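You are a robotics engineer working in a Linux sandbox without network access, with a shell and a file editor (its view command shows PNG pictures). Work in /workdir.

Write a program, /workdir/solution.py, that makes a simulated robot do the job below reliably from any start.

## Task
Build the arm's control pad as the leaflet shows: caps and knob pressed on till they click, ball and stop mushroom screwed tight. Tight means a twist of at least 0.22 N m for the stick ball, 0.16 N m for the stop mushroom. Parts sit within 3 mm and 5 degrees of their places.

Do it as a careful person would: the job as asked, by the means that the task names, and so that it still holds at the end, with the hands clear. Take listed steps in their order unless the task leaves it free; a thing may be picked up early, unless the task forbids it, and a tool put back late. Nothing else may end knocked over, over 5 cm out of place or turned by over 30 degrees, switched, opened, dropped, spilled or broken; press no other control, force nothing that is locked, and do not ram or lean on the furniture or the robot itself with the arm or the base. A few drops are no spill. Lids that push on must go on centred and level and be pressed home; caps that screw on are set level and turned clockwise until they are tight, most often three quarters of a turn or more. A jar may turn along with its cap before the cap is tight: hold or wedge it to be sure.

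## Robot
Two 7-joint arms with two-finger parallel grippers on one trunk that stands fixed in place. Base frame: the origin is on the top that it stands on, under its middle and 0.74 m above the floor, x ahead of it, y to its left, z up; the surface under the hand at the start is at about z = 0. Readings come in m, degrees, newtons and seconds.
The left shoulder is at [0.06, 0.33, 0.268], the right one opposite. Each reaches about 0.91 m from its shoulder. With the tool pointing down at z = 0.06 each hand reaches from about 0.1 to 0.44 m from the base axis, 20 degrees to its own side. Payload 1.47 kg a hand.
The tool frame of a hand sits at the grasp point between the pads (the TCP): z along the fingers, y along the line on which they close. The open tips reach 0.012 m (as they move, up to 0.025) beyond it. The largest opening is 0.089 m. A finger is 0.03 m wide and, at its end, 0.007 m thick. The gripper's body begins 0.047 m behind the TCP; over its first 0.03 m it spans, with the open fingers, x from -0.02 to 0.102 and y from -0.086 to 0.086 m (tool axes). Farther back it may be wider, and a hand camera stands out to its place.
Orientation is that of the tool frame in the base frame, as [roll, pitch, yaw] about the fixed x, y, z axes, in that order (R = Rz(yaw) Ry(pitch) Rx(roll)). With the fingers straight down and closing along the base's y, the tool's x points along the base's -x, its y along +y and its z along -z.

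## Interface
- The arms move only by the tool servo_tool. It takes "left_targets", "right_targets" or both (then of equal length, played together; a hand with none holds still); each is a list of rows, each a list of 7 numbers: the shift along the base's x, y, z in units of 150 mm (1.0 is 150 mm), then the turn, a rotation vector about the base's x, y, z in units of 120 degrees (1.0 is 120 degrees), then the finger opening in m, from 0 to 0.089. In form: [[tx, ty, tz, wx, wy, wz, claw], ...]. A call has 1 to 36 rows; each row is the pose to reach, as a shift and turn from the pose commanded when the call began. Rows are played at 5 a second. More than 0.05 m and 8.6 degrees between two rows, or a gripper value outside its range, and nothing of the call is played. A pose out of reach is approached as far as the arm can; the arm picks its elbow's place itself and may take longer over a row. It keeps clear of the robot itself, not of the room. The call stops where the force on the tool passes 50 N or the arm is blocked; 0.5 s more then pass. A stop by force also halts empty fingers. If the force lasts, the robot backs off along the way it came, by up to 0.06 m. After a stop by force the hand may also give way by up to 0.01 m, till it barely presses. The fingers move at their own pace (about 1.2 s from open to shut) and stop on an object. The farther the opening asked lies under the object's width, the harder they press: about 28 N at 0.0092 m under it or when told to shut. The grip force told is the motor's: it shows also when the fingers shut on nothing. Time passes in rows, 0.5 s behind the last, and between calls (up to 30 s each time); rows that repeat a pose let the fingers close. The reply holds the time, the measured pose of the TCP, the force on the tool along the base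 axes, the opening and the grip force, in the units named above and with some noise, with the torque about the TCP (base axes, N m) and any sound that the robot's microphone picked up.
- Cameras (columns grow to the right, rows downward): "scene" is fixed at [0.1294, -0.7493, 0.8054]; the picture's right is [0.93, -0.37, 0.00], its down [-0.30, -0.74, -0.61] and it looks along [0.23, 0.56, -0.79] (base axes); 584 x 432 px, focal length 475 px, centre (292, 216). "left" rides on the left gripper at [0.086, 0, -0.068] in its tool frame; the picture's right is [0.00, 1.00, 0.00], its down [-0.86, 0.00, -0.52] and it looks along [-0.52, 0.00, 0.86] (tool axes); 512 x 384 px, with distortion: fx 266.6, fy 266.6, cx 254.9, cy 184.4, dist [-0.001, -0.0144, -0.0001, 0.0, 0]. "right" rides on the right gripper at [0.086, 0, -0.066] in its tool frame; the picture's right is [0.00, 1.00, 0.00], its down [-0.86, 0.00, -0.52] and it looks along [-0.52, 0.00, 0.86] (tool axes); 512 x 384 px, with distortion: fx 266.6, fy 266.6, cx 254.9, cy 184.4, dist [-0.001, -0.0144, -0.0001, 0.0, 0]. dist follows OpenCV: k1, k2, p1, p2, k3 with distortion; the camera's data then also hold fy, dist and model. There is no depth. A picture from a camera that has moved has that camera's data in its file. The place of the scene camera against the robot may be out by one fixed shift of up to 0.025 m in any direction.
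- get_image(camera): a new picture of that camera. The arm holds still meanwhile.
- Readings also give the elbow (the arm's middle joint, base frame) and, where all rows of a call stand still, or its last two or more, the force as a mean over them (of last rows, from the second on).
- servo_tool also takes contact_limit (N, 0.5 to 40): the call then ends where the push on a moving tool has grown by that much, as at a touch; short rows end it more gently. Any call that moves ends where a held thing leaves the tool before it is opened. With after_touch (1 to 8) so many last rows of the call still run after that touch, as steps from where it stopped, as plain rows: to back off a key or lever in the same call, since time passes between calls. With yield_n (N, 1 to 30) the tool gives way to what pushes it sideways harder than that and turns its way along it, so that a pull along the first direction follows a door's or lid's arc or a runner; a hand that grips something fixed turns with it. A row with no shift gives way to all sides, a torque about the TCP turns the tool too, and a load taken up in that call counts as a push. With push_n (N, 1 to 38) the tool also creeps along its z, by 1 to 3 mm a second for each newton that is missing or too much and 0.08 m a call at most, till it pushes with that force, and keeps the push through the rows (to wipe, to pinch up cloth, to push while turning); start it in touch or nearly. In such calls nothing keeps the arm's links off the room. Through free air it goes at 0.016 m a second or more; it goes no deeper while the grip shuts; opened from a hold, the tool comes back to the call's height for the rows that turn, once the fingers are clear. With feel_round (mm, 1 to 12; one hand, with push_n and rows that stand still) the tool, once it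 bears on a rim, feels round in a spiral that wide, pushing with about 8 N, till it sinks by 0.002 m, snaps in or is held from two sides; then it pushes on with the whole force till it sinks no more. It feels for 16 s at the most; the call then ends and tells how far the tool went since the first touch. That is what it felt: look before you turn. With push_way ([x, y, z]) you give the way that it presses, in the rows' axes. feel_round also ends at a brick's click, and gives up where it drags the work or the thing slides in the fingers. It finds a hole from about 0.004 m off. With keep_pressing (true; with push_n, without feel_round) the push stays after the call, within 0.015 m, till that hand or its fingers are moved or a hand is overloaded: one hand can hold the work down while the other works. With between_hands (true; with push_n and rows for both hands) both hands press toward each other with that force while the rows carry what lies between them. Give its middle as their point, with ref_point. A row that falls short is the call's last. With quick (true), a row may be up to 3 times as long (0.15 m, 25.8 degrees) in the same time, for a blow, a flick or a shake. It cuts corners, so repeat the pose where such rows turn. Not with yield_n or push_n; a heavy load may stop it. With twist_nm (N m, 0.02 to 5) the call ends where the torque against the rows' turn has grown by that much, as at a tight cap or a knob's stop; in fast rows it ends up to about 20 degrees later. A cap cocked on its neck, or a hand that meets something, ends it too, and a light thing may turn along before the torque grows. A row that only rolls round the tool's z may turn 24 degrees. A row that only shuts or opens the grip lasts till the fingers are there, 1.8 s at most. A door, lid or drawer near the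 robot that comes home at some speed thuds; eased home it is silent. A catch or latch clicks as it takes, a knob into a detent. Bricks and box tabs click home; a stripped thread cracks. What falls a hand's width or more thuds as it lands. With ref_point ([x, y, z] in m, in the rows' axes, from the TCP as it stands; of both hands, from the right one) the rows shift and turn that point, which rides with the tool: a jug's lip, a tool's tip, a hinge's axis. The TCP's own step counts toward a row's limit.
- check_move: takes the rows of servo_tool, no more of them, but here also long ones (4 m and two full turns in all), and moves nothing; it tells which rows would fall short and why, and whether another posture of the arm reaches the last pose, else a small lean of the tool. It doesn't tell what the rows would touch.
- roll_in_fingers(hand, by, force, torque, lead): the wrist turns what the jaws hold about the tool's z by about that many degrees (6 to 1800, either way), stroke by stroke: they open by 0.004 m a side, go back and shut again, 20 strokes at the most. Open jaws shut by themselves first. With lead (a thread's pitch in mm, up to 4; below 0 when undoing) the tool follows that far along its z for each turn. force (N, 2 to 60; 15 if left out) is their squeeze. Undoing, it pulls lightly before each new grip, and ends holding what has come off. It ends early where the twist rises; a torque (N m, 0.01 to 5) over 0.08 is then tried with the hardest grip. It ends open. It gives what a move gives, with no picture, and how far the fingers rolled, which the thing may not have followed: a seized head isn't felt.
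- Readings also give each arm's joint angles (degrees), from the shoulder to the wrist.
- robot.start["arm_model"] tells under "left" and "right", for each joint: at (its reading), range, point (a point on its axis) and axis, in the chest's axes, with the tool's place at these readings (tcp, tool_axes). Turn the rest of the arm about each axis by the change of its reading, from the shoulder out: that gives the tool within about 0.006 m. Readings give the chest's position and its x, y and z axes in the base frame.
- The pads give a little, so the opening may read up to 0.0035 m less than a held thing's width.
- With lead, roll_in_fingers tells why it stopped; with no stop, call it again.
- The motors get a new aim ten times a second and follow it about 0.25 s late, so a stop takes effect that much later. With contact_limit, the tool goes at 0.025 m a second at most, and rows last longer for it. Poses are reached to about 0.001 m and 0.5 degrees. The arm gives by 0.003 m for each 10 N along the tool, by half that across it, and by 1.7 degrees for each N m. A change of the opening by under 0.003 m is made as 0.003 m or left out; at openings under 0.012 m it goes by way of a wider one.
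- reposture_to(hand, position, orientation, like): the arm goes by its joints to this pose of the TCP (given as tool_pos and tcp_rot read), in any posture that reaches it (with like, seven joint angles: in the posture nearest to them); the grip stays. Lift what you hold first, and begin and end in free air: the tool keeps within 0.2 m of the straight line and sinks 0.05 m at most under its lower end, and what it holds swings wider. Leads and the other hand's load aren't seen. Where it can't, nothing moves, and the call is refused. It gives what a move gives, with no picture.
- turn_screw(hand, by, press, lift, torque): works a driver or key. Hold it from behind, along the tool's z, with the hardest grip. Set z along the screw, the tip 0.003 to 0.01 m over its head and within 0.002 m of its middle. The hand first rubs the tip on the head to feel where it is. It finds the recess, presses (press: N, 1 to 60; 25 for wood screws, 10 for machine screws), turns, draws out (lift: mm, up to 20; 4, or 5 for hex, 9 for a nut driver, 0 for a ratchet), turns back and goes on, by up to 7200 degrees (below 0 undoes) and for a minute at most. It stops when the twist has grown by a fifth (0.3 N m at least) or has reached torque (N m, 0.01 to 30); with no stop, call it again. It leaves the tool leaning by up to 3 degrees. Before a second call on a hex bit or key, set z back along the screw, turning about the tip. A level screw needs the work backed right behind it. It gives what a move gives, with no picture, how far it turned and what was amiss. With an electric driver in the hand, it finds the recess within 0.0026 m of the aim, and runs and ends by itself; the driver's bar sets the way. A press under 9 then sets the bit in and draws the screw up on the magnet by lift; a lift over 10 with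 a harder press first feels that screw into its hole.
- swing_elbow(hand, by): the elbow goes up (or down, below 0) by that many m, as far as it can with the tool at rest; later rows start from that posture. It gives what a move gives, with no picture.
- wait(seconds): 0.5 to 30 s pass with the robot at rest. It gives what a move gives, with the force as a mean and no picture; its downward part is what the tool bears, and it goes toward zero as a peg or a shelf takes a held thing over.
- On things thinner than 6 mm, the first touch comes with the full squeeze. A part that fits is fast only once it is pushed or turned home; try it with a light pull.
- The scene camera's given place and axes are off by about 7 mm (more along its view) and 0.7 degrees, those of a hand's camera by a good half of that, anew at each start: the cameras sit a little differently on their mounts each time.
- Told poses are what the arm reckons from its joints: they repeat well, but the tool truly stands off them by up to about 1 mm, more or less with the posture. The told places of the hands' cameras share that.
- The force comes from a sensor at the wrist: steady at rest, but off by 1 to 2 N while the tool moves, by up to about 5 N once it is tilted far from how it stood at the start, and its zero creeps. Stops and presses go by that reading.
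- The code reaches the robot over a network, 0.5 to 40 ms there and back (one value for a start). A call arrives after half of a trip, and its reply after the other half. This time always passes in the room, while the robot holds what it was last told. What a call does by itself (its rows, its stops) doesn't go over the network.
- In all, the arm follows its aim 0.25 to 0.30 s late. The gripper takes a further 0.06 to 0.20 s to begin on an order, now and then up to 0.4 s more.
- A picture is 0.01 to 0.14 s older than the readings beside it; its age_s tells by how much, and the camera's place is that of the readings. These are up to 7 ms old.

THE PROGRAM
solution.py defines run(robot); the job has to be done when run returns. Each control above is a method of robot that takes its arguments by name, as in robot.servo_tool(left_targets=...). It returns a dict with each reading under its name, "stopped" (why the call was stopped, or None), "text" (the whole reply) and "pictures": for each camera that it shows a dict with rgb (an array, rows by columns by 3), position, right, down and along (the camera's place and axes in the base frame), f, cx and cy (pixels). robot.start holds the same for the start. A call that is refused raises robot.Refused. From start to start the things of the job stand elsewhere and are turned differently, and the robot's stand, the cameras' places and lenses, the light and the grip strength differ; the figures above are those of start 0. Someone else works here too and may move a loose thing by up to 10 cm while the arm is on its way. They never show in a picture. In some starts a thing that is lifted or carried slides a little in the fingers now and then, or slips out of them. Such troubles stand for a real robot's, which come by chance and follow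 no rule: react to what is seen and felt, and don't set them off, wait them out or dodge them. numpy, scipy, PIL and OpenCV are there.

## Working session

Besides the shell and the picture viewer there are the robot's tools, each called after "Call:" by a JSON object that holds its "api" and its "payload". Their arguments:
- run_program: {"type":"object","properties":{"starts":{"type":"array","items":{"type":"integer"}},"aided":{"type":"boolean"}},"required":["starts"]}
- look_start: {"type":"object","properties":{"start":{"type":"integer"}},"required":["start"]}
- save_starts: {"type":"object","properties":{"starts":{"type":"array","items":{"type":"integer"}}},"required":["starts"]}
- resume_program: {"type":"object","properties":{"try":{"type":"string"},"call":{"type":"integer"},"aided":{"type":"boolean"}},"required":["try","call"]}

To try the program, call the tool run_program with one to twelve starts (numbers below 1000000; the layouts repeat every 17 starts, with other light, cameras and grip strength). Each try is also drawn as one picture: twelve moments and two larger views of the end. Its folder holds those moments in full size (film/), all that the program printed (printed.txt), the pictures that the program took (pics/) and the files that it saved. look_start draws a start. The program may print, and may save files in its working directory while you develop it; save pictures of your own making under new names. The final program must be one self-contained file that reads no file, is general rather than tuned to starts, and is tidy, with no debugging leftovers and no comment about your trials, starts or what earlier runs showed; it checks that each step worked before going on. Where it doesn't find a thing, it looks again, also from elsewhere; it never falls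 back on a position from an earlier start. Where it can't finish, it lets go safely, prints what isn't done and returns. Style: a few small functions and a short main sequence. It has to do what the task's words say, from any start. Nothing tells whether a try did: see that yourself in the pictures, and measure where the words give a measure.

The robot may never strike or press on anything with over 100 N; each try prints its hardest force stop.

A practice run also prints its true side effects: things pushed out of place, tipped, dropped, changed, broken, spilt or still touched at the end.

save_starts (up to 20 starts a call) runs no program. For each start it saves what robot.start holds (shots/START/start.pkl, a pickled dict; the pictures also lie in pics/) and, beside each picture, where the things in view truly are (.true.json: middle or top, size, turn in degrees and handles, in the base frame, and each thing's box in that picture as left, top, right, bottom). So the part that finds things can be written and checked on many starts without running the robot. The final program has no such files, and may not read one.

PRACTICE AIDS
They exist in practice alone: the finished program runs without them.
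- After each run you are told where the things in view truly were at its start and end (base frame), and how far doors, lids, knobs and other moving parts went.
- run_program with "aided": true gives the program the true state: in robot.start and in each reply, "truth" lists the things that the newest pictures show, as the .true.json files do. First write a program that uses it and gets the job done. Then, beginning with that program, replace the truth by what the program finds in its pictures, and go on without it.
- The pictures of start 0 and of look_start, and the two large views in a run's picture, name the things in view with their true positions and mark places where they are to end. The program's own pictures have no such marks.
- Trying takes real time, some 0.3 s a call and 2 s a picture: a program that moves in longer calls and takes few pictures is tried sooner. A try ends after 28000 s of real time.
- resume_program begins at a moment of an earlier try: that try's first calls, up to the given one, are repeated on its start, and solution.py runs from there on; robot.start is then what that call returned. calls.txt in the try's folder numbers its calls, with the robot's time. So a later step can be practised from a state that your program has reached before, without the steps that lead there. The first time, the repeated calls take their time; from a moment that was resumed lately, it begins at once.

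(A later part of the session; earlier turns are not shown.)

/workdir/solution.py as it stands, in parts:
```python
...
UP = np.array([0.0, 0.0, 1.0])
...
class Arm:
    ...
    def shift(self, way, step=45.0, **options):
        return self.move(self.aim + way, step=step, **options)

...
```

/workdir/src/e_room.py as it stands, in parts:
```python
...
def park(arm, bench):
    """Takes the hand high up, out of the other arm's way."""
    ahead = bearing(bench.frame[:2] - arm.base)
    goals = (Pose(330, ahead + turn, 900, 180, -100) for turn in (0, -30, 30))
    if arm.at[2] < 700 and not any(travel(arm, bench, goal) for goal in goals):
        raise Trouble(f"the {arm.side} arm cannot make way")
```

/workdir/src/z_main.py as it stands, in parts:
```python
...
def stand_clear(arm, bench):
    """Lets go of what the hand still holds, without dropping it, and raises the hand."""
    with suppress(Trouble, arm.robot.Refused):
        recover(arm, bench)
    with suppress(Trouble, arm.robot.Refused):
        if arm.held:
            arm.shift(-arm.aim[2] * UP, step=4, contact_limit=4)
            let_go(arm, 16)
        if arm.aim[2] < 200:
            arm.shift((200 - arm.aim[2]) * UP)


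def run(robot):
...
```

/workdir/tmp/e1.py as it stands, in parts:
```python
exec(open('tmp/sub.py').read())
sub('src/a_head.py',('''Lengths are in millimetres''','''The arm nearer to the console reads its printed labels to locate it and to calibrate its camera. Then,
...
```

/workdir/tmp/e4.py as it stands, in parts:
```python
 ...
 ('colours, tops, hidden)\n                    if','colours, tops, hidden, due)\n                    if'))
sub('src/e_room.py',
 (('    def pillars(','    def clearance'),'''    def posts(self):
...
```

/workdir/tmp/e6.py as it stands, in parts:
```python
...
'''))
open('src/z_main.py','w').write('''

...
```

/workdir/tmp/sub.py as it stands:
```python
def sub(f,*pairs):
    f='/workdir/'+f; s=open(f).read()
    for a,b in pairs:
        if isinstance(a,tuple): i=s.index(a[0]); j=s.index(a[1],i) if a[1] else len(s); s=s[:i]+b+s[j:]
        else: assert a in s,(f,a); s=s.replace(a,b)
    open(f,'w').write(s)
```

```bash
cd /workdir && cat src/a_head.py src/a_kinds.py src/d_arm.py
```

```text
"""Builds the arm's control pad: rings, caps, knob, collar, mushroom, disc, sleeve and ball.

The arm nearer to the console reads its printed labels to locate it and to calibrate its camera. Then,
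step by step, it looks for the part, takes it, checks it in the fingers, slips it onto its post, presses
or screws it home and looks at the result. The other arm brings over what the first cannot reach.

Lengths are in millimetres and angles in degrees. Places on the console are given as (u, v):
u to the right and v away from a reader of its labels, from the middle of its top.
"""
from collections import namedtuple
from contextlib import suppress
from functools import lru_cache
from itertools import accumulate, cycle, islice, pairwise, product

import cv2
import numpy as np
from scipy.ndimage import gaussian_filter1d
from scipy.optimize import least_squares
from scipy.spatial.distance import cdist
from scipy.spatial.transform import Rotation

UP = np.array([0.0, 0.0, 1.0])
WIDE = 89.0  # the largest opening of the fingers
TRAVEL = 140.0  # the height at which a hand carries a part

# The robot: where its arms stand, its feet as (x, y, radius, height) and its mast as balls (x, y, z, radius).
BASES = {"left": np.array([60.0, 330.0]), "right": np.array([60.0, -330.0])}
ROBOT_PILLARS = [(0, 0, 48, 110), (45, 0, 32, 120), (-50, 0, 35, 130),
                 *((x + dx, y, radius, height) for x, y in BASES.values()
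                   for dx, radius, height in ((0, 64, 14), (0, 48, 310), (-70, 28, 60)))]
MAST = np.array([*((-0.27 * (z - 120), 0, z, 26) for z in range(120, 721, 30)), (-120, 0, 800, 110)])

# The console: half its length and width, the height of its top, its posts (with the radius and height
# that the tall ones take up) and its printed labels.
HALF, TOP = np.array([145.0, 80.0]), 36.0
POSTS = {"HOME": (0, 21), "SLOW": (50, 21), "GRIP": (0, -37), "DROP": (50, -37), "TURN": (100, -37),
         "SPEED": (-62, 51), "STOP": (112, 35), "MOVE": (-85, -23)}
POST_ROOM = {"SPEED": (11, 61), "STOP": (24, 78), "MOVE": (21, 102)}
LABELS = {"HOME": (0, -3), "SLOW": (50, -3), "GRIP": (0, -61), "DROP": (50, -61), "TURN": (100, -61),
          "SPEED": (-62, 32), "MOVE": (-85, -55)}
LABEL_HALF = np.array([20.0, 5.5])
LETTER_WIDTHS = {"I": 3.06, "LT": 6.72, "EPSV": 7.34, "DHNRU": 7.94, "GO": 8.56, "M": 9.16, "W": 10.38}


class Trouble(Exception):
    """A step did not work and may be tried again."""


class Hopeless(Exception):
    """The job cannot be finished."""


def unit(angle):
    return np.array([np.cos(np.radians(angle)), np.sin(np.radians(angle))])


def bearing(vector):
    return np.degrees(np.arctan2(vector[1], vector[0]))


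def turn_z(angle):
    return Rotation.from_euler("z", angle, degrees=True).as_matrix()


def grid(half, step):
    """Points (u, v, 0) of a rectangle round the origin, as rows by columns by 3."""
    u, v = np.meshgrid(*(np.arange(-round(h / step), round(h / step) + 1) * step for h in half))
    return np.dstack([u, v, 0 * u])


class Frame(namedtuple("Frame", "x y yaw")):
    """Where the console or the leaflet stands."""

    def to_base(self, points):
        return np.asarray(points) @ turn_z(self.yaw).T + [self.x, self.y, 0]

    def from_base(self, points):
        return (np.asarray(points) - [self.x, self.y, 0]) @ turn_z(self.yaw)


class Kind(namedtuple("Kind", "name colour profile bore width tips rim seat home")):
    """A sort of part: its outside and its through hole as (radius, height) corners;
    its width and the height of the fingertips where it is gripped; and the height of its underside
    where it meets its post, where it rests by its weight and where it is home."""

    @property
    def radius(self):
        return max(radius for radius, _ in self.profile)

    @property
    def height(self):
        return self.profile[-1][1]


def cap(name, colour):
    return Kind(f"{name} cap", colour, ((10.6, 0), (14.7, 6.8), (14.7, 16.9), (12, 20)), (),
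                width=30, tips=9, rim=52, seat=47, home=45)


WOOD, BLACK = (160, 122, 88), (44, 40, 37)
RING = Kind("ring", BLACK, ((16.8, 0.2), (17, 10.7), (15.7, 12)), ((12.5, 0.4), (12.3, 10.4)),
            width=34, tips=2, rim=41.5, seat=36, home=36)
CAPS = {"HOME": cap("white", (180, 178, 175)), "SLOW": cap("purple", (97, 46, 139)),
        "GRIP": cap("green", (37, 114, 31)), "DROP": cap("amber", (155, 104, 15)), "TURN": cap("blue", (29, 71, 128))}
KNOB = Kind("knob", (180, 90, 35), ((11, 0.2), (11, 17.5), (8.6, 20)), (),
            width=22, tips=5, rim=51, seat=42, home=40)
COLLAR = Kind("collar", (171, 134, 25), ((23.6, 0.8), (23.7, 10.6), (22.6, 12.5)), ((11.5, 11.5), (11.5, 11.6)),
              width=47, tips=2, rim=48, seat=36, home=36)
MUSHROOM = Kind("mushroom", (133, 26, 19), ((11.4, 0), (19.9, 11.4), (20, 20.3), (16.5, 23.9), (9, 26), (0, 27)), (),
                width=40, tips=12, rim=60, seat=53, home=49.5)
DISC = Kind("dust disc", BLACK, ((20.8, 0), (21, 2.3), (10.2, 12)), (),
            width=21, tips=3, rim=70, seat=36, home=36)
SLEEVE = Kind("sleeve", WOOD, ((7.6, 20.5), (7, 22)), ((5.25, 20.3), (6, 21.8)),
              width=15.5, tips=8, rim=70, seat=48, home=48)
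SPHERE = tuple((17.1 * np.cos(angle), 15 + 17.1 * np.sin(angle)) for angle in np.linspace(-1.05, 1.57, 20))
BALL = Kind("ball", (26, 101, 89), SPHERE, (),
            width=34.5, tips=7, rim=80, seat=72.5, home=69)

# The leaflet's steps, as the part and the post that it goes on.
STEPS = [*((RING, post) for post in CAPS), *((kind, post) for post, kind in CAPS.items()), (KNOB, "SPEED"),
         (COLLAR, "STOP"), (MUSHROOM, "STOP"), (DISC, "MOVE"), (SLEEVE, "MOVE"), (BALL, "MOVE")]
KINDS = list(dict.fromkeys(kind for kind, _ in STEPS))
COLOURS = list(dict.fromkeys(kind.colour for kind in KINDS))
THREADS = {MUSHROOM: (1.25, 0.16), BALL: (1.0, 0.22)}  # the pitch, and the twist in N m that counts as tight


# ---------------------------------------------------------------- moving an arm

class Pose(namedtuple("Pose", "radius azimuth height roll lean")):
    """A tool pose as seen from the arm's base. At roll 0 the camera looks outward. At lean 0 the fingers
    point down; above 0 they point the way that the camera looks."""

    def cartesian(self, base, back=0.0):
        """The tool's point and axes, drawn back along the fingers by so much."""
        axes = Rotation.from_euler("ZY", [self.azimuth + self.roll, 180 - self.lean], degrees=True).as_matrix()
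        return np.r_[base + self.radius * unit(self.azimuth), self.height] - back * axes[:, 2], axes


def tip_reach(gap):
    """How far the fingertips stand out beyond the TCP at this opening."""
    return np.interp(gap, [0, 15, 30, 40, 48, 56, 70, 89], [24.5, 25.4, 25.2, 24.5, 23.5, 22.2, 18.9, 12.3])


class Chain:
    """The joints of an arm, from the shoulder to the wrist."""

    def __init__(self, start, side):
        model = start["arm_model"][side]
        self.rest, self.axes, self.limits = (np.array(model[key]) for key in ("at", "axis", "range"))
        self.points = (np.vstack([model["point"], model["tcp"]]) + start["chest position"]) * 1000
        self.tool_axes, self.sense = np.transpose(model["tool_axes"]), np.sign(self.axes[:, 2])

    def forward(self, joints):
        """At these angles: the points of the joints and, last, of the tool; the joints' axes; the tool's axes."""
        turns = Rotation.from_rotvec(self.axes * (joints - self.rest)[:, None], degrees=True).as_matrix()
        turns = np.array(list(accumulate(turns, np.matmul)))
        steps = np.einsum("kij,kj->ki", turns, np.diff(self.points, axis=0))
        points = np.cumsum([self.points[0], *steps], axis=0)
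        return points, np.einsum("kij,kj->ki", turns, self.axes), turns[-1] @ self.tool_axes

    def solve(self, pose, swivel=0):
        """The angles for a pose with the elbow up and swung aside by the swivel, or None."""
        def errors(joints):
            points, _, reached = self.forward(joints)
            return np.r_[points[-1] - point, 200 * (reached - axes).ravel(), joints[2] - swivel]

        point, axes = pose.cartesian(self.points[0, :2])
        guess = [self.sense[0] * pose.azimuth, -20, swivel, 130, 0, 70, self.sense[6] * (pose.roll - 180)]
        fit = least_squares(errors, guess, method="lm", x_scale=1.0, xtol=1e-4, max_nfev=200)
        allowed = (self.limits[:, 0] + 1 < fit.x) & (fit.x < self.limits[:, 1] - 1) & (abs(fit.x - guess) < 110)
        return fit.x if fit.cost < 0.1 and allowed.all() else None

    def links(self, joints):
        """Balls, as x, y, z and radius, that hold the upper arm and the forearm."""
        points, axes, _ = self.forward(joints)
        shoulder, upper, elbow, wrist = points[1:5]
        knuckle = wrist + (elbow - wrist) @ axes[4] * axes[4]
        middles = np.vstack([np.linspace(shoulder, upper, 5), elbow, np.linspace(knuckle, wrist, 6)])
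        sides = np.linspace(50, 35, len(middles))[:, None] * axes[3]
        return np.c_[np.vstack([middles + sides, middles - sides]), np.full(2 * len(middles), 60)]


class Arm:
    """One arm. It keeps the pose last commanded (aim, aim_axes), the last readings, the part that it holds,
    and whether that part has clicked and how far it has been rolled."""

    def __init__(self, robot, side):
        self.robot, self.side, self.base = robot, side, BASES[side]
        self.chain, self.other = Chain(robot.start, side), None
        self.opening, self.held, self.clicked, self.rolled = WIDE, None, False, 0
        self.note(robot.start)
        self.sync()
        first = View(robot.start["pictures"][side])
        self.mount = np.r_[(first.origin - self.at) @ first.axes, 0, 0, 0]

    def note(self, reply):
        def reading(name):
            return np.array(reply[f"{self.side}_{name}"], float)

        self.at = reading("tool_pos") * 1000
        self.axes = Rotation.from_euler("xyz", reading("tcp_rot"), degrees=True).as_matrix()
        self.force, self.torque = reading("wrist_force"), reading("ft_torque")
        self.gap, self.squeeze = reading("finger_gap") * 1000, reading("finger_force")
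        self.joints, self.stopped = reading("joint angles"), reply["stopped"]
        self.clicked |= "snap" in reply["text"] or "click" in reply["text"]
        self.rolled += reply.get("fingers rolled", 0)

    def sync(self):
        """Counts further moves from where the tool reads."""
        self.aim, self.aim_axes = self.at, self.axes

    def pose_at(self, point, roll, lean=0.0):
        outward = point[:2] - self.base
        return Pose(np.linalg.norm(outward), bearing(outward), point[2], roll, lean)

    def pose(self):
        """The pose last commanded, with the roll counted as the wrist is wound."""
        roll = bearing(self.aim_axes[:, 1]) - 90 - bearing(self.aim[:2] - self.base)
        by_wrist = 180 + self.chain.sense[6] * self.joints[6]
        lean = bearing(-self.aim_axes[2, ::-2])
        return self.pose_at(self.aim, by_wrist + (roll - by_wrist + 180) % 360 - 180, lean)

    def rows(self, path):
        """The targets of servo_tool for (point, axes) rows."""
        rows, last = [], np.zeros(3)
        for point, axes in path:
            turn = Rotation.from_matrix(axes @ self.aim_axes.T).as_rotvec(degrees=True)
            if np.linalg.norm(turn - last) > 180:
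                turn *= 1 - 360 / max(np.linalg.norm(turn), 1)
            rows.append([*(point - self.aim) / 150, *turn / 120, self.opening / 1000])
            last = turn
        return {f"{self.side}_targets": rows}

    def check_held(self):
        if self.held and self.gap < self.held.gap - 5:
            raise Trouble(f"the {self.held.kind.name} is no longer in the fingers")

    def play(self, path, **options):
        """Plays (point, axes) rows. Tells whether the tool got to the last of them."""
        path = path if options else path + path[-1:]
        for first in range(0, len(path), 36):
            rows = path[first:first + 36]
            self.note(self.robot.servo_tool(**self.rows(rows), **options))
            self.aim, self.aim_axes = np.array(rows[-1][0], float), rows[-1][1]
            self.check_held()
            turned = Rotation.from_matrix(self.axes @ self.aim_axes.T).magnitude() > 0.05
            if self.stopped or turned or "push_n" in options or np.linalg.norm(self.at - self.aim) > 12:
                self.sync()
                return False
        return True

    def line(self, point, axes=None, step=45.0):
        turn = Rotation.from_matrix((self.aim_axes if axes is None else axes) @ self.aim_axes.T).as_rotvec()
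        count = int(max(np.linalg.norm(point - self.aim) / step, np.degrees(np.linalg.norm(turn)) / 8)) + 1
        return [(self.aim + (point - self.aim) * share, Rotation.from_rotvec(turn * share).as_matrix() @ self.aim_axes)
                for share in np.arange(1, count + 1) / count]

    def move(self, point, axes=None, step=45.0, **options):
        return self.play(self.line(point, axes, step), **options)

    def shift(self, way, step=45.0, **options):
        return self.move(self.aim + way, step=step, **options)

    def hold(self, rows=1, **options):
        return self.play([(self.aim, self.aim_axes)] * rows, **options)

    def grip(self, opening):
        self.opening = float(np.clip(opening, 0, WIDE))
        if abs(self.gap - self.opening) > 1:
            self.hold()

    def swing(self, joints, point, axes):
        """Goes by the joints to a pose of the tool."""
        angles = Rotation.from_matrix(axes).as_euler("xyz", degrees=True)
        self.note(self.robot.reposture_to(hand=self.side, position=list(point / 1000), orientation=list(angles),
                                          like=list(joints)))
        self.sync()
        self.check_held()
        if self.stopped:
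            raise Trouble(f"the {self.side} arm was stopped on its way ({self.stopped})")

    def look(self):
        self.sync()
        picture = self.robot.get_image(camera=self.side)["pictures"][self.side]
        return View(picture, self.at, self.axes, self.gap).mounted(self.mount)
```

```bash
cd /workdir && cat src/g_find.py src/h_pick.py src/i_place.py
```

```text
# ---------------------------------------------------------------- finding the console

def viewing(arm, target, height, roll):
    """The pose at this height and roll in which the camera has the target before the fingers."""
    heading = bearing(target[:2] - arm.base) + roll
    point = np.r_[target[:2] + unit(heading) * (86 - 0.4 * (height + 68 - target[2])), height]
    return arm.pose_at(point, roll)


def find_console(robot, arms):
    """The arm nearer to the console, and the bench with the console's rough place."""
    for roll in (180, 110, 250):
        for guess in guess_consoles(View(robot.get_image(camera="scene")["pictures"]["scene"])):
            bench = Bench(guess)
            arm = next(arm for arm in arms if arm.base is bench.near_base())
            with suppress(Trouble):
                park(arm.other, bench)
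                if travel(arm, bench, viewing(arm, guess.to_base([0, 0, TOP]), 260, roll)):
                    bench.frame = locate_console(arm.look(), guess, least=3)
                    if bench.frame:
                        return arm, bench
    raise Hopeless("the console is not in sight")


def find_leaflet(views, frame, step=2.0):
    """The middle of the leaflet's foot: a straight edge behind the console at which the wood ends."""
    kernel = -np.sign(grid((212, 10), step)[..., 1])
    masks, found = [1 - own_fingers(view) for view in views], []
    for yaw in frame.yaw + np.arange(-12, 12.1, 1.0):
        points = Frame(*frame.to_base([0, 205, 0])[:2], yaw).to_base(grid((330, 70), step))
        total, count = np.zeros((2, *points.shape[:2]))
        for view, mask in zip(views, masks):
            pixels = view.project(points)
            seen = view.inside(pixels) * view.sample(pixels, mask)
            total, count = total + seen * warmth(view.sample(pixels)), count + seen
        warm = (total + 0.01 * total.sum() / count.sum()) / (count + 0.01)
        warm = np.clip(warm, *np.percentile(warm, [20, 75]))
        score, shift = summit(cv2.matchTemplate(np.float32(warm), np.float32(kernel), cv2.TM_CCORR))
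        found.append((score, Frame(*Frame(*points.mean((0, 1))[:2], yaw).to_base([*shift * step, 0])[:2], yaw)))
    return max(found)[1]


def calibrate(arm, bench):
    """Looks at the console from all round to learn how the hand's camera really sits."""
    views = []
    for roll, heights in zip((45, 135, 225, 315), cycle([(220, 130), (130, 220)])):
        for height in heights:
            if travel(arm, bench, viewing(arm, bench.frame.to_base([0, -15, TOP]), height, roll)):
                views.append(arm.look())
    bench.frame, arm.mount = fit_mount(views, bench.frame, arm.mount)
    bench.leaflet = find_leaflet([view.mounted(arm.mount) for view in views], bench.frame)
    bench.unseen = bench.spots(15)
    for view in views:
        see_parts(view, bench)


def survey(robot, arms):
    """The arm that works on the console, and the bench with all that it has seen."""
    for _ in range(4):
        arm, bench = find_console(robot, arms)
        with suppress(Trouble):
            calibrate(arm, bench)
            return arm, bench
    raise Hopeless("the console's place cannot be measured")


def search(main, bench, kind):
    """A part of this kind that was seen, looking where no picture has shown the table yet if there is none."""
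    for arm in (main, main.other) * 2:
        tried = []
        while not (parts := [part for part in bench.parts if part.kind is kind]):
            spots = [spot for spot in bench.unseen if np.linalg.norm(spot[:2] - arm.base) < 700
                     and all(np.linalg.norm(spot - done) > 80 for done in tried)]
            if not spots:
                break
            tried.append(spots[0])
            park(arm.other, bench)
            arm.grip(WIDE)
            goals = (viewing(arm, spots[0], 220, roll) for roll in (180, 100, 260))
            if any(travel(arm, bench, goal._replace(radius=np.clip(goal.radius, 195, 620))) for goal in goals):
                see_parts(arm.look(), bench)
        if parts:
            return parts[0]
        if arm is not main:
            bench.unseen = bench.spots(15)
    raise Hopeless(f"no {kind.name} is in sight")


# ---------------------------------------------------------------- taking a part

# A grip: the tool's roll and lean, how far off the fingers' middle the part is, and how much wider than it they open.
Grip = namedtuple("Grip", "roll lean shift spare")
# A part in the fingers: its foot in the tool's axes, and the opening that it leaves.
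Held = namedtuple("Held", "kind grip foot gap")
SLANTS = ((0, 0), (10, 0), (0, 7), (15, 0), (10, 7), (20, 0), (15, 7), (25, 0), (25, -3), (20, 7), (25, 7),
          (30, 0), (30, -5))


def grip_pose(arm, kind, place, grip, rise=0.0):
    """The pose in which the fingers have a standing part between them, or so much higher along the fingers."""
    heading = unit(bearing(place - arm.base) + grip.roll)
    cos, sin = unit(grip.lean)
    back = tip_reach(kind.width) + rise / cos
    point = np.r_[place - heading * (back * sin + grip.shift), max(kind.tips, 2 + 15 * abs(sin)) + back * cos]
    aside = (bearing(place - arm.base) - bearing(point[:2] - arm.base) + 180) % 360 - 180
    return arm.pose_at(point, grip.roll + aside, grip.lean)


def hover_pose(arm, kind, place, grip):
    return grip_pose(arm, kind, place, grip, TRAVEL - grip_pose(arm, kind, place, grip).height)


def grip_room(arm, bench, kind, place, grip):
    """How far the hand stays from all other things while it takes a part in this way."""
    path = [grip_pose(arm, kind, place, grip, rise).cartesian(arm.base) for rise in (0, 15, 40)]
    points = np.vstack([swept(path, kind.width + spare) for spare in (0, grip.spare)])
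    return min(bench.clearance(points, place), distance(points, ROBOT_PILLARS), spacing(points, MAST))


def grips(arm, bench, part):
    """Ways to take a part, the best first. Close to the arm's base or to something tall the fingers have to lean."""
    def in_reach(grip):
        wrist, _ = grip_pose(arm, part.kind, part.place, grip).cartesian(arm.base, back=240)
        return nearest < np.linalg.norm(wrist[:2] - arm.base) < 700 and not bench.was_blocked(part, grip)

    for nearest, (lean, shift) in product((207, 165), SLANTS):
        if (15 + shift) * unit(lean)[1] > part.kind.height - 6.2:
            continue
        options = {Grip(roll, lean * way, shift * way, spare)
                   for roll, way, spare in product(range(30, 331, 10), (1, -1), (22, 16, 10))}
        rooms = {grip: grip_room(arm, bench, part.kind, part.place, grip) for grip in options if in_reach(grip)}
        merits = {grip: min(free, 20) + 0.6 * grip.spare - 0.03 * abs(grip.roll - 180)
                  for grip, free in rooms.items() if free > 1.5}
        given = []
        for grip in sorted(merits, key=merits.get, reverse=True):
            if len(given) < 3 and all(abs(grip.roll - roll) > 45 for roll in given):
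                given.append(grip.roll)
                yield grip


def hover(arm, bench, part):
    """Goes over a part with open fingers. Gives the grip that it is ready for, or None if the arm has none."""
    for grip in grips(arm, bench, part):
        park(arm.other, bench)
        if travel(arm, bench, *(make(arm, part.kind, part.place, grip) for make in (hover_pose, grip_pose))):
            arm.grip(part.kind.width + grip.spare)
            return grip
    return None


def seen_again(arm, bench, part, grip):
    """The part as the camera shows it now, provided that the grip still suits it."""
    bench.forget(part)
    there = [seen for seen in see_parts(arm.look(), bench, part) if np.linalg.norm(seen.place - part.place) < 10]
    if not there or there[0].kind is not part.kind:
        bench.doubt(part.place)
        raise Trouble(f"the {part.kind.name} is not where it was seen")
    if grip_room(arm, bench, part.kind, there[0].place, grip) < 1:
        raise Trouble(f"something is in the way beside the {part.kind.name}")
    return there[0]


def take(arm, bench, part, grip):
    """Grips the part from the hovering pose, notes how it sits in the fingers, and lifts it."""
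    kind = part.kind
    for rise, care in ((36, {}), (0, {"step": 4, "contact_limit": 5})):
        part = seen_again(arm, bench, part, grip)
        point, axes = grip_pose(arm, kind, part.place, grip, rise).cartesian(arm.base)
        if not arm.move(point, axes, **care) or np.linalg.norm(arm.at - point) > 3:
            bench.blocked.append((part.place, grip))
            raise Trouble(f"the fingers did not get down beside the {kind.name}")
    arm.grip(kind.width - 15)
    bench.forget(part)
    if abs(arm.gap - kind.width) > 3.5:
        arm.grip(kind.width + grip.spare)
        bench.doubt(part.place)
        raise Trouble(f"the fingers did not shut on the {kind.name}")
    arm.held = Held(kind, grip, (np.r_[part.place, 0] - arm.at) @ arm.axes * [1, 0, 1], arm.gap)
    lift(arm)


def lift(arm):
    """Draws the hand back along its fingers, up to the height at which it travels."""
    if arm.aim[2] < TRAVEL - 5 and not arm.shift(arm.aim_axes[:, 2] * (TRAVEL - arm.aim[2]) / arm.aim_axes[2, 2]):
        raise Trouble(f"the {arm.side} hand was stopped on its way up ({arm.stopped})")


def let_go(arm, spare):
    kind, arm.held = arm.held.kind, None
    arm.grip(kind.width + spare)


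def free_spots(arm, bench):
    """Spots with room all round that this arm and the console's arm both reach with ease, the best first."""
    def cost(spot):
        way = np.linalg.norm(spot[:2] - arm.at[:2]) + np.linalg.norm(spot[:2] - bench.frame[:2])
        unknown = any(np.linalg.norm(spot - other) < 70 for other in bench.unseen)
        return way - 8 * min(bench.clearance(spot), 90) + 400 * unknown

    spots = [spot for spot in bench.spots(55) if spot[0] > 160 and bench.frame.from_base(spot)[1] > -240
             and min(np.linalg.norm(spot[:2] - base) for base in BASES.values()) > 240
             and max(np.linalg.norm(spot[:2] - base) for base in (arm.base, bench.near_base())) < 620]
    return [spot[:2] for spot in sorted(spots, key=cost)]


def set_down(arm, bench):
    """Stands the held part on a free spot."""
    kind, grip = arm.held[:2]
    for spot, roll in product(free_spots(arm, bench)[:30:2], (grip.roll, 180, 90, 270)):
        poses = [grip_pose(arm, kind, spot, grip._replace(roll=roll), rise) for rise in (TRAVEL - 25, 36, 0)]
        if grip_room(arm, bench, kind, spot, grip._replace(roll=roll)) > 12 and travel(arm, bench, *poses):
            arm.move(*poses[1].cartesian(arm.base))
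            if arm.shift((6 - foot_of(arm)[2]) * UP, step=4, contact_limit=5):
                arm.shift(-12 * UP, step=1.0, contact_limit=2.5)
                bench.parts.append(Part(kind, foot_of(arm)[:2], 0.5))
                let_go(arm, 16)
                return lift(arm)
            lift(arm)
    raise Trouble(f"there is no free spot for the {kind.name}")


def take_any(main, bench, parts):
    """Takes the first of the parts for which one of the arms has a grip. Gives that arm."""
    for part, arm in product(parts, (main, main.other)):
        if grip := hover(arm, bench, part):
            take(arm, bench, part, grip)
            return arm
    bench.forget(parts[0])
    bench.doubt(parts[0].place)
    raise Trouble(f"the {parts[0].kind.name} is out of reach")


def fetch(main, bench, kind):
    """Takes a part of this kind with the fingers straight down. If need be, the part
    is first brought to a better spot, or its neighbours are."""
    for _ in range(4):
        part = search(main, bench, kind)
        crowd = [other for other in bench.parts if 12 < np.linalg.norm(other.place - part.place) < 80]
        arm = take_any(main, bench, [part, *crowd])
        if arm is main and arm.held.kind is kind and arm.held.grip.lean == arm.held.grip.shift == 0:
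            return
        set_down(arm, bench)
    raise Trouble(f"the {kind.name} cannot be taken from straight above")


# ---------------------------------------------------------------- fitting a part

def post_point(bench, post, height):
    return bench.frame.to_base([*POSTS[post], height])


def foot_of(arm):
    return arm.at + arm.axes @ arm.held.foot


def go_over(arm, bench, post):
    """Takes the hand over a post, with the camera toward the labels, and finds the console anew."""
    for _ in range(3):
        point = post_point(bench, post, TRAVEL)
        heading = bench.frame.yaw + (0 if POSTS[post][0] >= 0 else 180)
        rolls = [(heading + turn - bearing(point[:2] - arm.base)) % 360 for turn in (0, 180)]
        goals = [arm.pose_at(point, roll) for roll in rolls if 20 < roll < 340]
        if not any(travel(arm, bench, goal, goal._replace(height=62)) for goal in goals):
            break
        view = arm.look()
        bench.frame = locate_console(view, bench.frame) or bench.frame
        if np.linalg.norm(post_point(bench, post, TRAVEL) - point) < 10:
            return view
    raise Trouble(f"the hand does not get over the {post} post")


def check_hold(arm, view):
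    """Measures where the part sits in the fingers, and makes sure that it has not slid."""
    kind, _, foot, gap = arm.held
    due = view.tool + view.tool_axes @ foot
    foot, share = fit_part(view, kind, due, own_fingers(view), 8, (5, 5, 0.01))
    least, most = (0.2, 3.0) if kind is SLEEVE else (0.55, 1.6)
    if abs(arm.gap - gap) > 1.5 or share < least or np.linalg.norm(foot - due) > most:
        raise Trouble(f"the {kind.name} has moved in the fingers")
    if kind is not SLEEVE:
        arm.held = arm.held._replace(foot=(foot - view.tool) @ view.tool_axes)


def slip_on(arm, bench, post):
    """Lowers the part onto its post till it rests there, with a few newtons and giving way to sideways pushes."""
    kind = arm.held.kind
    for rise in (9, 4, 1.2):
        arm.shift(post_point(bench, post, kind.rim + rise) - foot_of(arm))
    rest = arm.force
    for _ in range(16 + int(kind.rim - kind.seat) // 2):
        height, push = foot_of(arm)[2], arm.force - rest
        if height < kind.seat + 1:
            return
        if kind.seat + 4 < height < kind.rim - 3 and push[2] < 1:
            arm.shift((kind.seat + 2 - height) * UP, step=1.0, contact_limit=4)
        else:
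            arm.shift([*0.2 * push[:2], np.clip((push[2] - 5) / 2.4, -1.5, 0.5)])
    raise Trouble(f"the {kind.name} does not go onto the {post} post")


def clicks(arm, force):
    """Pushes down with this force and eases off. Tells whether a click has been heard."""
    arm.hold(8, push_n=force)
    arm.shift(force / 2.4 * UP)
    arm.sync()
    return arm.clicked


def press(arm, kind):
    """Pushes the part home till it clicks: in the grip, and if that is too little, with the shut fingertips."""
    clicks(arm, 12)
    let_go(arm, 10)
    if not arm.clicked:
        arm.move(np.r_[arm.aim[:2], kind.seat + kind.height + tip_reach(0) + 4])
        arm.grip(0)
        arm.shift(-10 * UP, step=1.0, contact_limit=3)
    return arm.clicked or any(clicks(arm, force) for force in (20, 25, 30))


def screw(arm):
    """Turns the part down its thread and tightens it. Tells whether it went in and bears the twist asked for."""
    kind, (pitch, tight) = arm.held.kind, THREADS[arm.held.kind]
    arm.held, arm.opening, height = None, kind.width + 12, arm.at[2]
    for _ in range(4):
        arm.note(arm.robot.roll_in_fingers(hand=arm.side, by=1800, force=15, torque=0.12, lead=pitch))
        arm.sync()
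        if arm.at[2] > height + 2 or arm.gap < kind.width:
            break
        if "twist" in (arm.stopped or "") and twist(arm, kind, 1.45 * tight) > 1.1 * tight:
            return arm.rolled > 540
    return False


def twist(arm, kind, enough):
    """Turns on in small steps with the hardest grip. Gives the twist that the wrist felt at least twice."""
    arm.move(*arm.pose()._replace(roll=190, lean=0).cartesian(arm.base))
    rest, felt = arm.torque[2], [0, 0]
    arm.grip(kind.width - 15)
    while len(felt) < 20 and sorted(felt)[-2] < enough:
        arm.move(arm.aim, turn_z(-4) @ arm.aim_axes, twist_nm=5)
        felt.append(arm.torque[2] - rest)
    arm.grip(kind.width + 12)
    return sorted(felt)[-2]


def fasten(arm):
    """Leaves the part fast on its post and lifts the hand. Tells whether the part clicked or got tight as it should."""
    kind, fast = arm.held.kind, True
    if kind in THREADS:
        fast = screw(arm)
    elif kind is KNOB or kind in CAPS.values():
        fast = press(arm, kind)
    else:
        let_go(arm, 10)
    lift(arm)
    return fast


def sits_on(arm, bench, kind, post):
    """Looks whether the part is on its post. The sleeve shows only as a bright rim before the dark disc."""
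    view, due = go_over(arm, bench, post), post_point(bench, post, kind.home)
    if kind is SLEEVE:
        rim, disc = (np.percentile(view.sample(view.project(due + ring)[None]).mean(-1), 25)
                     for ring in (circle(7, 20.5), circle(16, -10)))
        return rim > 2.5 * disc
    foot, share = fit_part(view, kind, due, own_fingers(view), 6, (5, 5, 0.01))
    return share > 0.52 and np.linalg.norm(foot - due) < 3.5


def grip_on_post(arm, bench, kind, post):
    """Takes hold again of a part that sits on its post."""
    reach = kind.tips + tip_reach(kind.width)
    arm.grip(kind.width + 10)
    if not arm.move(post_point(bench, post, kind.seat + reach), step=4, contact_limit=5):
        raise Trouble(f"the fingers did not get down beside the {kind.name}")
    arm.grip(kind.width - 15)
    arm.held = Held(kind, Grip(arm.pose().roll, 0, 0, 10), reach * UP, arm.gap)
```

```bash
cd /workdir && cat src/b_view.py src/c_labels.py src/f_parts.py
```

```text
# ---------------------------------------------------------------- pictures

class View:
    """A picture and the place of its camera. A hand's view also knows the tool's pose."""

    def __init__(self, picture, tool=None, tool_axes=None, gap=None):
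        self.rgb = picture["rgb"].astype(np.float32)
        self.focal = np.array([picture["f"], picture.get("fy", picture["f"])])
        self.centre = np.array([picture["cx"], picture["cy"]])
        self.dist = picture.get("dist", np.zeros(5))
        self.told_axes = Rotation.from_matrix(np.array([picture[k] for k in ("right", "down", "along")]).T).as_matrix()
        self.origin, self.axes = np.array(picture["position"]) * 1000, self.told_axes
        self.tool, self.tool_axes, self.gap = tool, tool_axes, gap

    def mounted(self, mount):
        """Places the camera by its mount: a shift from the tool and a small turn, in its own axes."""
        self.origin = self.tool + self.told_axes @ mount[:3]
        self.axes = self.told_axes @ Rotation.from_rotvec(mount[3:], degrees=True).as_matrix()
        return self

    def project(self, points):
        local = (np.asarray(points) - self.origin) @ self.axes
        depth = np.maximum(local[..., 2], 1e-3)
        x, y = local[..., 0] / depth, local[..., 1] / depth
        r2 = np.minimum(x * x + y * y, 2.5)
        k1, k2, p1, p2, k3 = self.dist
        gain = 1 + r2 * (k1 + r2 * (k2 + r2 * k3)) + 2 * (p1 * y + p2 * x)
        return np.stack([x * gain + p2 * r2, y * gain + p1 * r2], -1) * self.focal + self.centre

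    def inside(self, pixels, margin=1):
        return ((pixels >= margin) & (pixels <= np.array(self.rgb.shape[1::-1]) - 1 - margin)).all(-1)

    def sample(self, pixels, image=None):
        pixels = np.clip(pixels, -1e4, 1e4).astype(np.float32)
        return cv2.remap(self.rgb if image is None else image, pixels[..., 0], pixels[..., 1], cv2.INTER_LINEAR)


def warmth(rgb):
    """High on the wooden table, near zero on grey things."""
    return (rgb[..., 0] - rgb[..., 2]) / (rgb.sum(-1) + 20)


def guess_consoles(view, step=5.0, count=4):
    """Likely places of the console in a wide view: a grey rectangle with table all round it."""
    middle = np.array([350.0, 0.0, TOP - 10])
    box = (np.abs(grid(HALF + 30, step)[..., :2]) <= HALF).all(-1)
    kernel = np.where(box, 1 / box.sum(), -1 / (~box).sum())
    found = []
    for yaw in range(-180, 1, 4):
        points = grid((520, 520), step) @ turn_z(yaw).T + middle
        pixels = view.project(points)
        seen, rgb = view.inside(pixels), view.sample(pixels)
        warm = warmth(rgb)
        grey = np.clip(2 - 3 * warm / np.percentile(warm[seen], 70), 0, 1)
        score = cv2.filter2D(np.where(seen, grey, 0.5), -1, kernel) * (np.linalg.norm(points - middle, axis=-1) < 380)
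        best = np.unravel_index(score.argmax(), score.shape)
        found.append((score[best], Frame(*points[best][:2], yaw)))
    frames = []
    for _, frame in sorted(found, reverse=True):
        if all(np.hypot(frame.x - f.x, frame.y - f.y) > 50 or abs(frame.yaw - f.yaw) > 15 for f in frames):
            frames.append(frame)
    return frames[:count]


# ---------------------------------------------------------------- reading the console's labels

@lru_cache(None)
def drawn(word, step):
    """The ink of a printed label, with step mm to the pixel and rows along v."""
    widths = [next(width for letters, width in LETTER_WIDTHS.items() if letter in letters) for letter in word]
    widths = np.array(widths) * min(1.0, 35.7 / sum(widths)) * 40
    sheet, left = np.zeros((450, 1610), np.float32), 805 - widths.sum() / 2
    for letter, width in zip(word, widths):
        glyph = cv2.putText(np.zeros((200, 200), np.uint8), letter, (40, 150), cv2.FONT_HERSHEY_SIMPLEX, 4, 1, 16)
        x, y, w, h = cv2.boundingRect(glyph)
        inset = 0 if letter in "TVW" else 24
        first, last = round(left + inset), round(left + width - inset)
        sheet[71:379, first:last] = cv2.resize(glyph[y:y + h, x:x + w].astype(np.float32), (last - first, 308))
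        left += width
    small = cv2.resize(sheet[::-1], grid(LABEL_HALF, step).shape[1::-1], interpolation=cv2.INTER_AREA)
    return cv2.GaussianBlur(small, (0, 0), 1.6)


def ink(view, frame, middle, half, step):
    """How much darker than its surroundings each point of a piece of the console's top looks."""
    pixels = view.project(frame.to_base(grid(half, step) + [*middle, TOP]))
    grey = view.sample(pixels).mean(-1) + 1
    size = int(5 / step) | 1
    paper = cv2.morphologyEx(cv2.GaussianBlur(grey, (0, 0), 0.5 / step), cv2.MORPH_CLOSE, np.ones((size, size)))
    return (1 - grey / cv2.blur(paper, (size, size))) * view.inside(pixels)


def summit(scores):
    """The highest score and its place from the middle, as columns and rows with fractions."""
    row, column = np.unravel_index(scores[1:-1, 1:-1].argmax(), np.array(scores.shape) - 2)
    near = scores[row:row + 3, column:column + 3]
    fraction = [np.clip((a - c) / min(2 * (a - 2 * b + c), -1e-6), -1, 1) for a, b, c in (near[1], near[:, 1])]
    return near[1, 1], np.array([column, row]) + 1 + fraction - (np.array(scores.shape[::-1]) - 1) / 2


def read_labels(view, frame, slack=5.0, step=0.25):
    """Pairs of a label's place on the console and its pixel, for those seen near where they are due."""
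    found = []
    for word, place in LABELS.items():
        if view.inside(view.project(frame.to_base(grid(LABEL_HALF, 5.0) + [*place, TOP]))).all():
            patch = ink(view, frame, place, LABEL_HALF + slack, step)
            score, shift = summit(cv2.matchTemplate(patch, drawn(word, step), cv2.TM_CCOEFF_NORMED))
            if score > 0.78:
                found.append(([*place, TOP], view.project(frame.to_base([*(place + shift * step), TOP]))))
    return found


def search_labels(view, frame, reach=130, turn=30):
    """The place near the given one where the pattern of all labels fits best."""
    pattern = np.zeros(grid(HALF, 1.0).shape[:2], np.float32)
    for word, place in LABELS.items():
        label = drawn(word, 1.0)
        column, row = np.round(place + HALF - LABEL_HALF).astype(int)
        pattern[row:row + label.shape[0], column:column + label.shape[1]] = label
    pattern -= cv2.GaussianBlur(pattern, (0, 0), 6)
    found = []
    for change in np.arange(-turn, turn + 1, 1.5):
        turned = frame._replace(yaw=frame.yaw + change)
        patch = np.clip(ink(view, turned, (0, 0), HALF + reach, 1.0), 0, 0.4)
        score, shift = summit(cv2.matchTemplate(patch, pattern, cv2.TM_CCORR))
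        found.append((score, Frame(*turned.to_base([*shift, 0])[:2], turned.yaw)))
    return max(found)[1]


def misfit(view, frame, labels):
    return np.ravel([view.project(frame.to_base(place)) - pixel for place, pixel in labels])


def locate_console(view, frame, least=2):
    """Where the labels put the console, or None if too few of them can be read."""
    labels = read_labels(view, frame)
    if len(labels) < least:
        frame = search_labels(view, frame)
        labels = read_labels(view, frame)
    if len(labels) < least:
        return None
    fit = least_squares(lambda x: np.r_[misfit(view, Frame(*x), labels), 0.2 * (x[2] - frame.yaw)], frame,
                        loss="soft_l1", f_scale=0.3)
    return Frame(*fit.x)


def fit_mount(views, frame, mount):
    """The camera's mount and the console's place that best explain the labels in views from all round."""
    def errors(x):
        parts = [misfit(view.mounted(x[3:]), Frame(*x[:3]), labels) for view, labels in sights]
        return np.concatenate(parts + [0.02 * (x[3:] - mount)])

    x = np.r_[frame, mount]
    for slack in (12.0, 3.0):
        sights = [(view, read_labels(view.mounted(x[3:]), Frame(*x[:3]), slack)) for view in views]
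        fit = least_squares(errors, x, loss="soft_l1", f_scale=0.4)
        x = fit.x
    if sum(len(labels) > 1 for _, labels in sights) < 0.7 * len(views) or np.median(np.abs(fit.fun)) > 0.5:
        raise Trouble("the views of the console do not agree")
    return Frame(*x[:3]), x[3:]


# ---------------------------------------------------------------- seeing parts

Part = namedtuple("Part", "kind place score")
AROUND = unit(np.arange(0, 360, 2.0)).T
WAYS = AROUND[::3]
WARM = [KNOB.colour, COLLAR.colour, CAPS["DROP"].colour]
# The tops of the pale parts: how bright they look (-1 to 1) at some radii.
PALE_TOPS = {SLEEVE: ((3.5, 6.3, 7, 9), (-1, 1, 1, 0)), CAPS["HOME"]: ((12.5, 15.5), (1, 0))}


def tint(rgb):
    """Red against green, green against blue, and some brightness. Its differences don't depend on the light."""
    return np.log(np.asarray(rgb, np.float32) + 12) @ np.float32([[1, 0, 0.12], [-1, 1, 0.12], [0, -1, 0.12]])


def cover(view, *bodies):
    """A mask of the pixels taken up by convex bodies, each given by points."""
    mask = np.zeros(view.rgb.shape[:2], np.float32)
    for points in bodies:
        pixels = view.project(points[(points - view.origin) @ view.axes[:, 2] > 15])
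        if len(pixels):
            cv2.fillConvexPoly(mask, cv2.convexHull(np.round(pixels).astype(np.int32)), 1)
    return cv2.dilate(mask, np.ones((5, 5)))


def own_fingers(view):
    """A mask of the pixels that the fingers hide."""
    points = finger_points(view.gap)
    return cover(view, *(view.tool + points[points[:, 1] * side > 0] @ view.tool_axes.T for side in (-1, 1)))


def circle(radius, height):
    return np.c_[radius * AROUND, np.full(len(AROUND), height)]


def outline(view, kind, foot):
    """Points of a part, from its foot, that lie on its outline, and the ways out of the part there, in pixels."""
    def extremes(points):
        pixels = view.project(foot + points)
        best = (pixels @ WAYS.T).argmax(0)
        return points[best], pixels[best]

    points, normals = [extremes(np.vstack([circle(*corner) for corner in kind.profile]))[0]], [WAYS]
    if kind.bore:
        ends = [extremes(circle(*corner)) for corner in kind.bore]
        for (rim, pixels), (_, other) in (ends, ends[::-1]):
            shown = (pixels @ WAYS.T <= (other * WAYS).sum(1)).all(1)
            points.append(rim[shown])
            normals.append(-WAYS[shown])
    return np.vstack(points), np.vstack(normals)


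def edges(view, pixels, normals, reach):
    """Steps along each normal, and how sharply the colour changes at each of them. Hue counts more than shade."""
    steps = np.arange(-reach - 2, reach + 2.1, 0.5)
    strip = view.sample(pixels[:, None] + steps[:, None] * normals[:, None])
    change = gaussian_filter1d(1.6 * strip - strip.mean(-1, keepdims=True), 1.5, axis=1, order=1)
    return steps[4:-4], np.linalg.norm(change, axis=-1)[:, 4:-4]


def common_offsets(sharp, normals, reach):
    """The offsets along the normals, and their weights, if the whole outline is shifted onto the sharpest edges."""
    shifts = grid((reach, reach), 0.5)[..., :2].reshape(-1, 2)
    shifts = shifts[np.linalg.norm(shifts, axis=1) <= reach]
    columns = np.round(2 * (shifts @ normals.T + reach)).astype(int)
    return normals @ shifts[np.sqrt(sharp)[np.arange(len(sharp)), columns].sum(1).argmax()], np.ones(len(sharp))


def own_offsets(steps, sharp):
    """The offset of the sharpest edge along each normal, and how sharp it is."""
    best = sharp[:, 1:-1].argmax(1) + 1
    before, peak, after = (sharp[np.arange(len(sharp)), best + k] for k in (-1, 0, 1))
    fraction = (before - after) / np.minimum(4 * (before - 2 * peak + after), -1e-6)
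    return steps[best] + np.clip(fraction, -0.5, 0.5), peak


def fit_part(view, kind, foot, hidden, slack, spread):
    """Fits an upright part's outline to the picture, starting up to slack pixels off. Spread tells how
    freely it may shift along x, y and z. Gives its foot and the share of the outline that was found."""
    def errors(x):
        off = ((view.project(foot + x[:3] + points) - pixels) * normals).sum(1) + x[3] - offsets
        return np.r_[off * weights, x / [*spread, 0.25] * 0.4]

    x, fit = np.zeros(4), None
    for reach in (slack, 2, 2):
        points, normals = outline(view, kind, foot + x[:3])
        pixels = view.project(foot + x[:3] + points)
        shown = view.inside(pixels, 3) & (view.sample(pixels[None], hidden)[0] < 0.5)
        if shown.mean() < 0.25:
            return foot, 0.0
        points, normals, pixels = points[shown], normals[shown], pixels[shown]
        steps, sharp = edges(view, pixels, normals, reach)
        if fit is None:
            offsets, weights = common_offsets(sharp, normals, reach)
        else:
            offsets, peak = own_offsets(steps, sharp)
            weights = np.minimum(peak / (np.median(peak) + 1e-6), 1)
        fit = least_squares(errors, x, loss="soft_l1", f_scale=0.25, xtol=1e-3)
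        x = fit.x
    return foot + x[:3], np.mean((np.abs(fit.fun[:-4]) < 0.6 * weights) & (peak > 2))


def hidden_table(view, bench):
    """A mask of what hides the table: the fingers, the robot's feet, the console with its posts, and the leaflet."""
    console = [bench.frame.to_base(grid(HALF, 5.0).reshape(-1, 3) + [0, 0, z]) for z in (0, TOP)]
    leaflet = bench.leaflet.to_base([(u, 0.73 * z, z) for u in range(-210, 211, 20) for z in range(0, 271, 15)])
    pillars = [np.vstack([circle(radius, z) for z in np.linspace(0 if height < TOP else TOP, height, 5)]) + [x, y, 0]
               for x, y, radius, height in [*bench.posts(), *ROBOT_PILLARS]]
    mast = np.vstack([circle(radius, z) + [x, y, 0] for x, y, z, radius in MAST[:-1]])
    beyond = 1 - cover(view, bench.frame.to_base(grid((560, 360), 20.0).reshape(-1, 3)))
    return np.max([beyond, own_fingers(view), cover(view, np.vstack(console), leaflet, mast, *pillars)], axis=0)


def sort_colours(view, table):
    """For each pixel the nearest of the parts' colours, judged against the table round it."""
    plain = np.where(table[..., None], view.rgb, np.median(view.rgb[table], axis=0)).astype(np.uint8)
    light = cv2.resize(cv2.medianBlur(plain[::4, ::4].copy(), 31), plain.shape[1::-1])
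    seen = tint(cv2.GaussianBlur(view.rgb, (0, 0), 0.7) * WOOD / (light + 1.0))
    shades = tint([np.multiply(colour, shade) + glare for colour in COLOURS for shade, glare in looks(colour)])
    return ((shades ** 2).sum(1) - 2 * seen @ shades.T).argmin(-1) // 4


def looks(colour):
    """How much of a colour, and how much white with it, may be seen in shade and in glare."""
    if colour == WOOD:
        return (0.62, 0), (0.8, 0), (1, 0), (1.2, 0)
    return ((0.8, 0), (0.9, 0), (1, 0), (1.2, 0)) if min(colour) > 100 else ((0.55, 0), (1, 0), (1.15, -10), (1, 40))


def on_plane(view, pixel, height):
    """The point on the table under where a pixel's ray crosses this height."""
    bent = np.reshape((pixel - view.centre) / view.focal, (1, 1, 2))
    ray = view.axes @ [*cv2.undistortPoints(bent, np.eye(3), np.array(view.dist, float)).ravel(), 1]
    return (view.origin + ray * (height - view.origin[2]) / min(ray[2], -1e-3)) * [1, 1, 0]


def coloured_patches(view, kind, mask):
    """Where parts of this kind would stand to make the patches of a mask."""
    for contour in cv2.findContours(np.uint8(mask), cv2.RETR_EXTERNAL, cv2.CHAIN_APPROX_SIMPLE)[0]:
        patch = cv2.moments(cv2.convexHull(contour))
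        if patch["m00"] > 60:
            foot = on_plane(view, np.array([patch["m10"], patch["m01"]]) / patch["m00"], kind.height / 2)
            rim = view.project(foot + outline(view, kind, foot)[0][:len(WAYS)])
            if 0.5 < patch["m00"] / (cv2.contourArea(np.float32(rim)) + 1) < 1.7:
                yield foot


def pale_tops(view):
    """Where the white cap and the sleeve may stand, each with a score.
    Their sides look like the table, so only their tops tell."""
    points = grid((320, 320), 1.0) + [*view.origin[:2], 20.5]
    pixels, found = view.project(points), {}
    pale = view.sample(pixels) @ np.float32([-0.3, 0.3, 1])
    for kind, (radii, shades) in PALE_TOPS.items():
        pattern = np.float32(np.interp(np.linalg.norm(grid([radii[-1] + 2] * 2, 1.0), axis=-1), radii, shades))
        score, strength = (cv2.matchTemplate(np.pad(pale, len(pattern) // 2), pattern, method)
                           for method in (cv2.TM_CCOEFF_NORMED, cv2.TM_CCOEFF))
        peaks = (score == cv2.dilate(score, np.ones((17, 17)))) & (score > 0.55)
        peaks &= strength > 8 * pattern.std() * pattern.size
        found[kind] = list(zip(points[peaks] * [1, 1, 0], score[peaks]))
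    return found


def judge(view, kind, foot, colours, hidden, pale_score=0):
    """The part that best fits the picture near this foot, with a score for its outline and its colour."""
    def share_of(classes, pixels):
        return view.sample(pixels[None], np.float32(having(colours, classes)))

    scale = view.focal[0] / np.linalg.norm(foot - view.origin)
    foot, share = fit_part(view, kind, foot, hidden, round(scale * (1 if pale_score else 4)) + 1, (20, 20, 0.5))
    middle = np.mean(kind.profile, axis=0)[1]
    place = on_plane(view, view.project(foot + middle * UP), middle)[:2]
    if kind is SLEEVE:
        alone = share_of([WOOD], view.project(foot + circle(14, kind.height))).mean() > 0.6
        return Part(kind, place, pale_score * alone)
    points, normals = outline(view, kind, foot)
    inner, outer = (share_of(alike(kind), view.project(foot + points) + off * scale * normals) for off in (-2, 4))
    tops = [colour for colour in alike(kind) if (colour == KNOB.colour) == (kind is KNOB)]
    top = share_of(tops, view.project(foot + circle(0.8 * kind.radius, min(kind.height - 2, 20)))).mean()
    score = np.sqrt(share * (pale_score or np.mean(inner * (1 - outer))))
    return Part(kind, place, score if top > (0.8 if pale_score else 0.25) else 0.0)


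def having(colours, classes):
    """A mask of the pixels that were sorted into one of these colours."""
    return np.isin(colours, [COLOURS.index(colour) for colour in classes])


def alike(kind):
    """The colours into which a part of this kind may be sorted."""
    return WARM if kind.colour in WARM else [kind.colour]


def see_kind(view, kind, colours, tops, hidden, due):
    """The parts of one kind in a view. One that is due at a place is also seen against the things behind it."""
    spots = tops.get(kind, ((foot, 0) for foot in coloured_patches(view, kind, having(colours, alike(kind)) > hidden)))
    for foot, pale_score in spots:
        if due and due.kind is kind and np.linalg.norm(foot[:2] - due.place) < 8:
            yield judge(view, kind, foot, colours, own_fingers(view), pale_score)
        elif np.linalg.norm(foot - view.origin) < 480 and in_sight(view, kind, foot, hidden):
            yield judge(view, kind, foot, colours, hidden, pale_score)
    if due and due.kind is kind and kind not in tops:
        yield judge(view, kind, np.r_[due.place, 0], colours, own_fingers(view))


def in_sight(view, kind, foot, hidden):
    pixels = view.project(foot + circle(kind.radius, kind.height))
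    return view.inside(pixels, 3).all() and view.sample(pixels[None], hidden).mean() < 0.1


def see_parts(view, bench, due=None):
    """The parts that stand on the table in this view. The bench remembers them, and where the view has looked."""
    hidden = hidden_table(view, bench)
    if hidden.mean() > 0.995:
        return []
    colours, tops = sort_colours(view, hidden < 0.5), pale_tops(view)
    seen = distinct(part for kind in KINDS for part in see_kind(view, kind, colours, tops, hidden, due)
                    if part.score > 0.5 and distance(np.array([[*part.place, -50]]), ROBOT_PILLARS) > 8)
    fresh = [part._replace(score=part.score * 200 / np.linalg.norm([*part.place, 0] - view.origin)) for part in seen]
    bench.parts = distinct(fresh + [part._replace(score=0.9 * part.score) for part in bench.parts])
    bench.unseen = [spot for spot in bench.unseen
                    if np.linalg.norm(spot - view.origin) > 380 or not in_sight(view, MUSHROOM, spot, hidden)]
    return seen


def distinct(parts):
    """The best of the parts that would overlap."""
    kept = []
    for part in sorted(parts, key=lambda part: -part.score * (0.6 if part.kind is SLEEVE else 1)):
        if all(np.linalg.norm(part.place - other.place) > 0.9 * (part.kind.radius + other.kind.radius)
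               for other in kept):
            kept.append(part)
    return kept
```

```bash
cd /workdir && cp -r src tmp/src_040 && python3 - <<'EOF'
exec(open('tmp/sub.py').read())
sub('src/z_main.py',
('''    """Lets go of what the hand still holds, without dropping it, and raises the hand."""''',
 '''    """Lets go of what the hand still holds, without dropping it, and takes the hand out of the way."""'''),
('''            arm.shift((200 - arm.aim[2]) * UP)
''','''            arm.shift((200 - arm.aim[2]) * UP)
        park(arm, bench)
'''))
sub('src/e_room.py',
('''    """Takes the hand high up, out of the other arm's way."""''',
 '''    """Takes the hand high up, clear of the table and of the other arm."""'''))
EOF
./build.sh final && tail -30 solution.py && grep -n -i -E "truth|dev|debug|open\(|pickle|imwrite|start [0-9]" solution.py
```

```text
1289 solution.py
            print(f"Trying again: {trouble}.")
    raise Hopeless(f"the {kind.name} does not get home on the {post} post")


def stand_clear(arm, bench):
    """Lets go of what the hand still holds, without dropping it, and takes the hand out of the way."""
    with suppress(Trouble, arm.robot.Refused):
        recover(arm, bench)
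    with suppress(Trouble, arm.robot.Refused):
        if arm.held:
            arm.shift(-arm.aim[2] * UP, step=4, contact_limit=4)
            let_go(arm, 16)
        if arm.aim[2] < 200:
            arm.shift((200 - arm.aim[2]) * UP)
        park(arm, bench)


def run(robot):
    arms, bench, steps = [Arm(robot, side) for side in BASES], None, list(STEPS)
    arms[0].other, arms[1].other = arms[::-1]
    try:
        arm, bench = survey(robot, arms)
        while steps:
            do_step(arm, bench, *steps[0])
            del steps[0]
        print("The control pad is built.")
    except (Hopeless, robot.Refused) as reason:
        print(f"Stopped: {reason}. Not done:", ", ".join(f"{kind.name} on {post}" for kind, post in steps))
    for arm in arms if bench else ():
        stand_clear(arm, bench)
```

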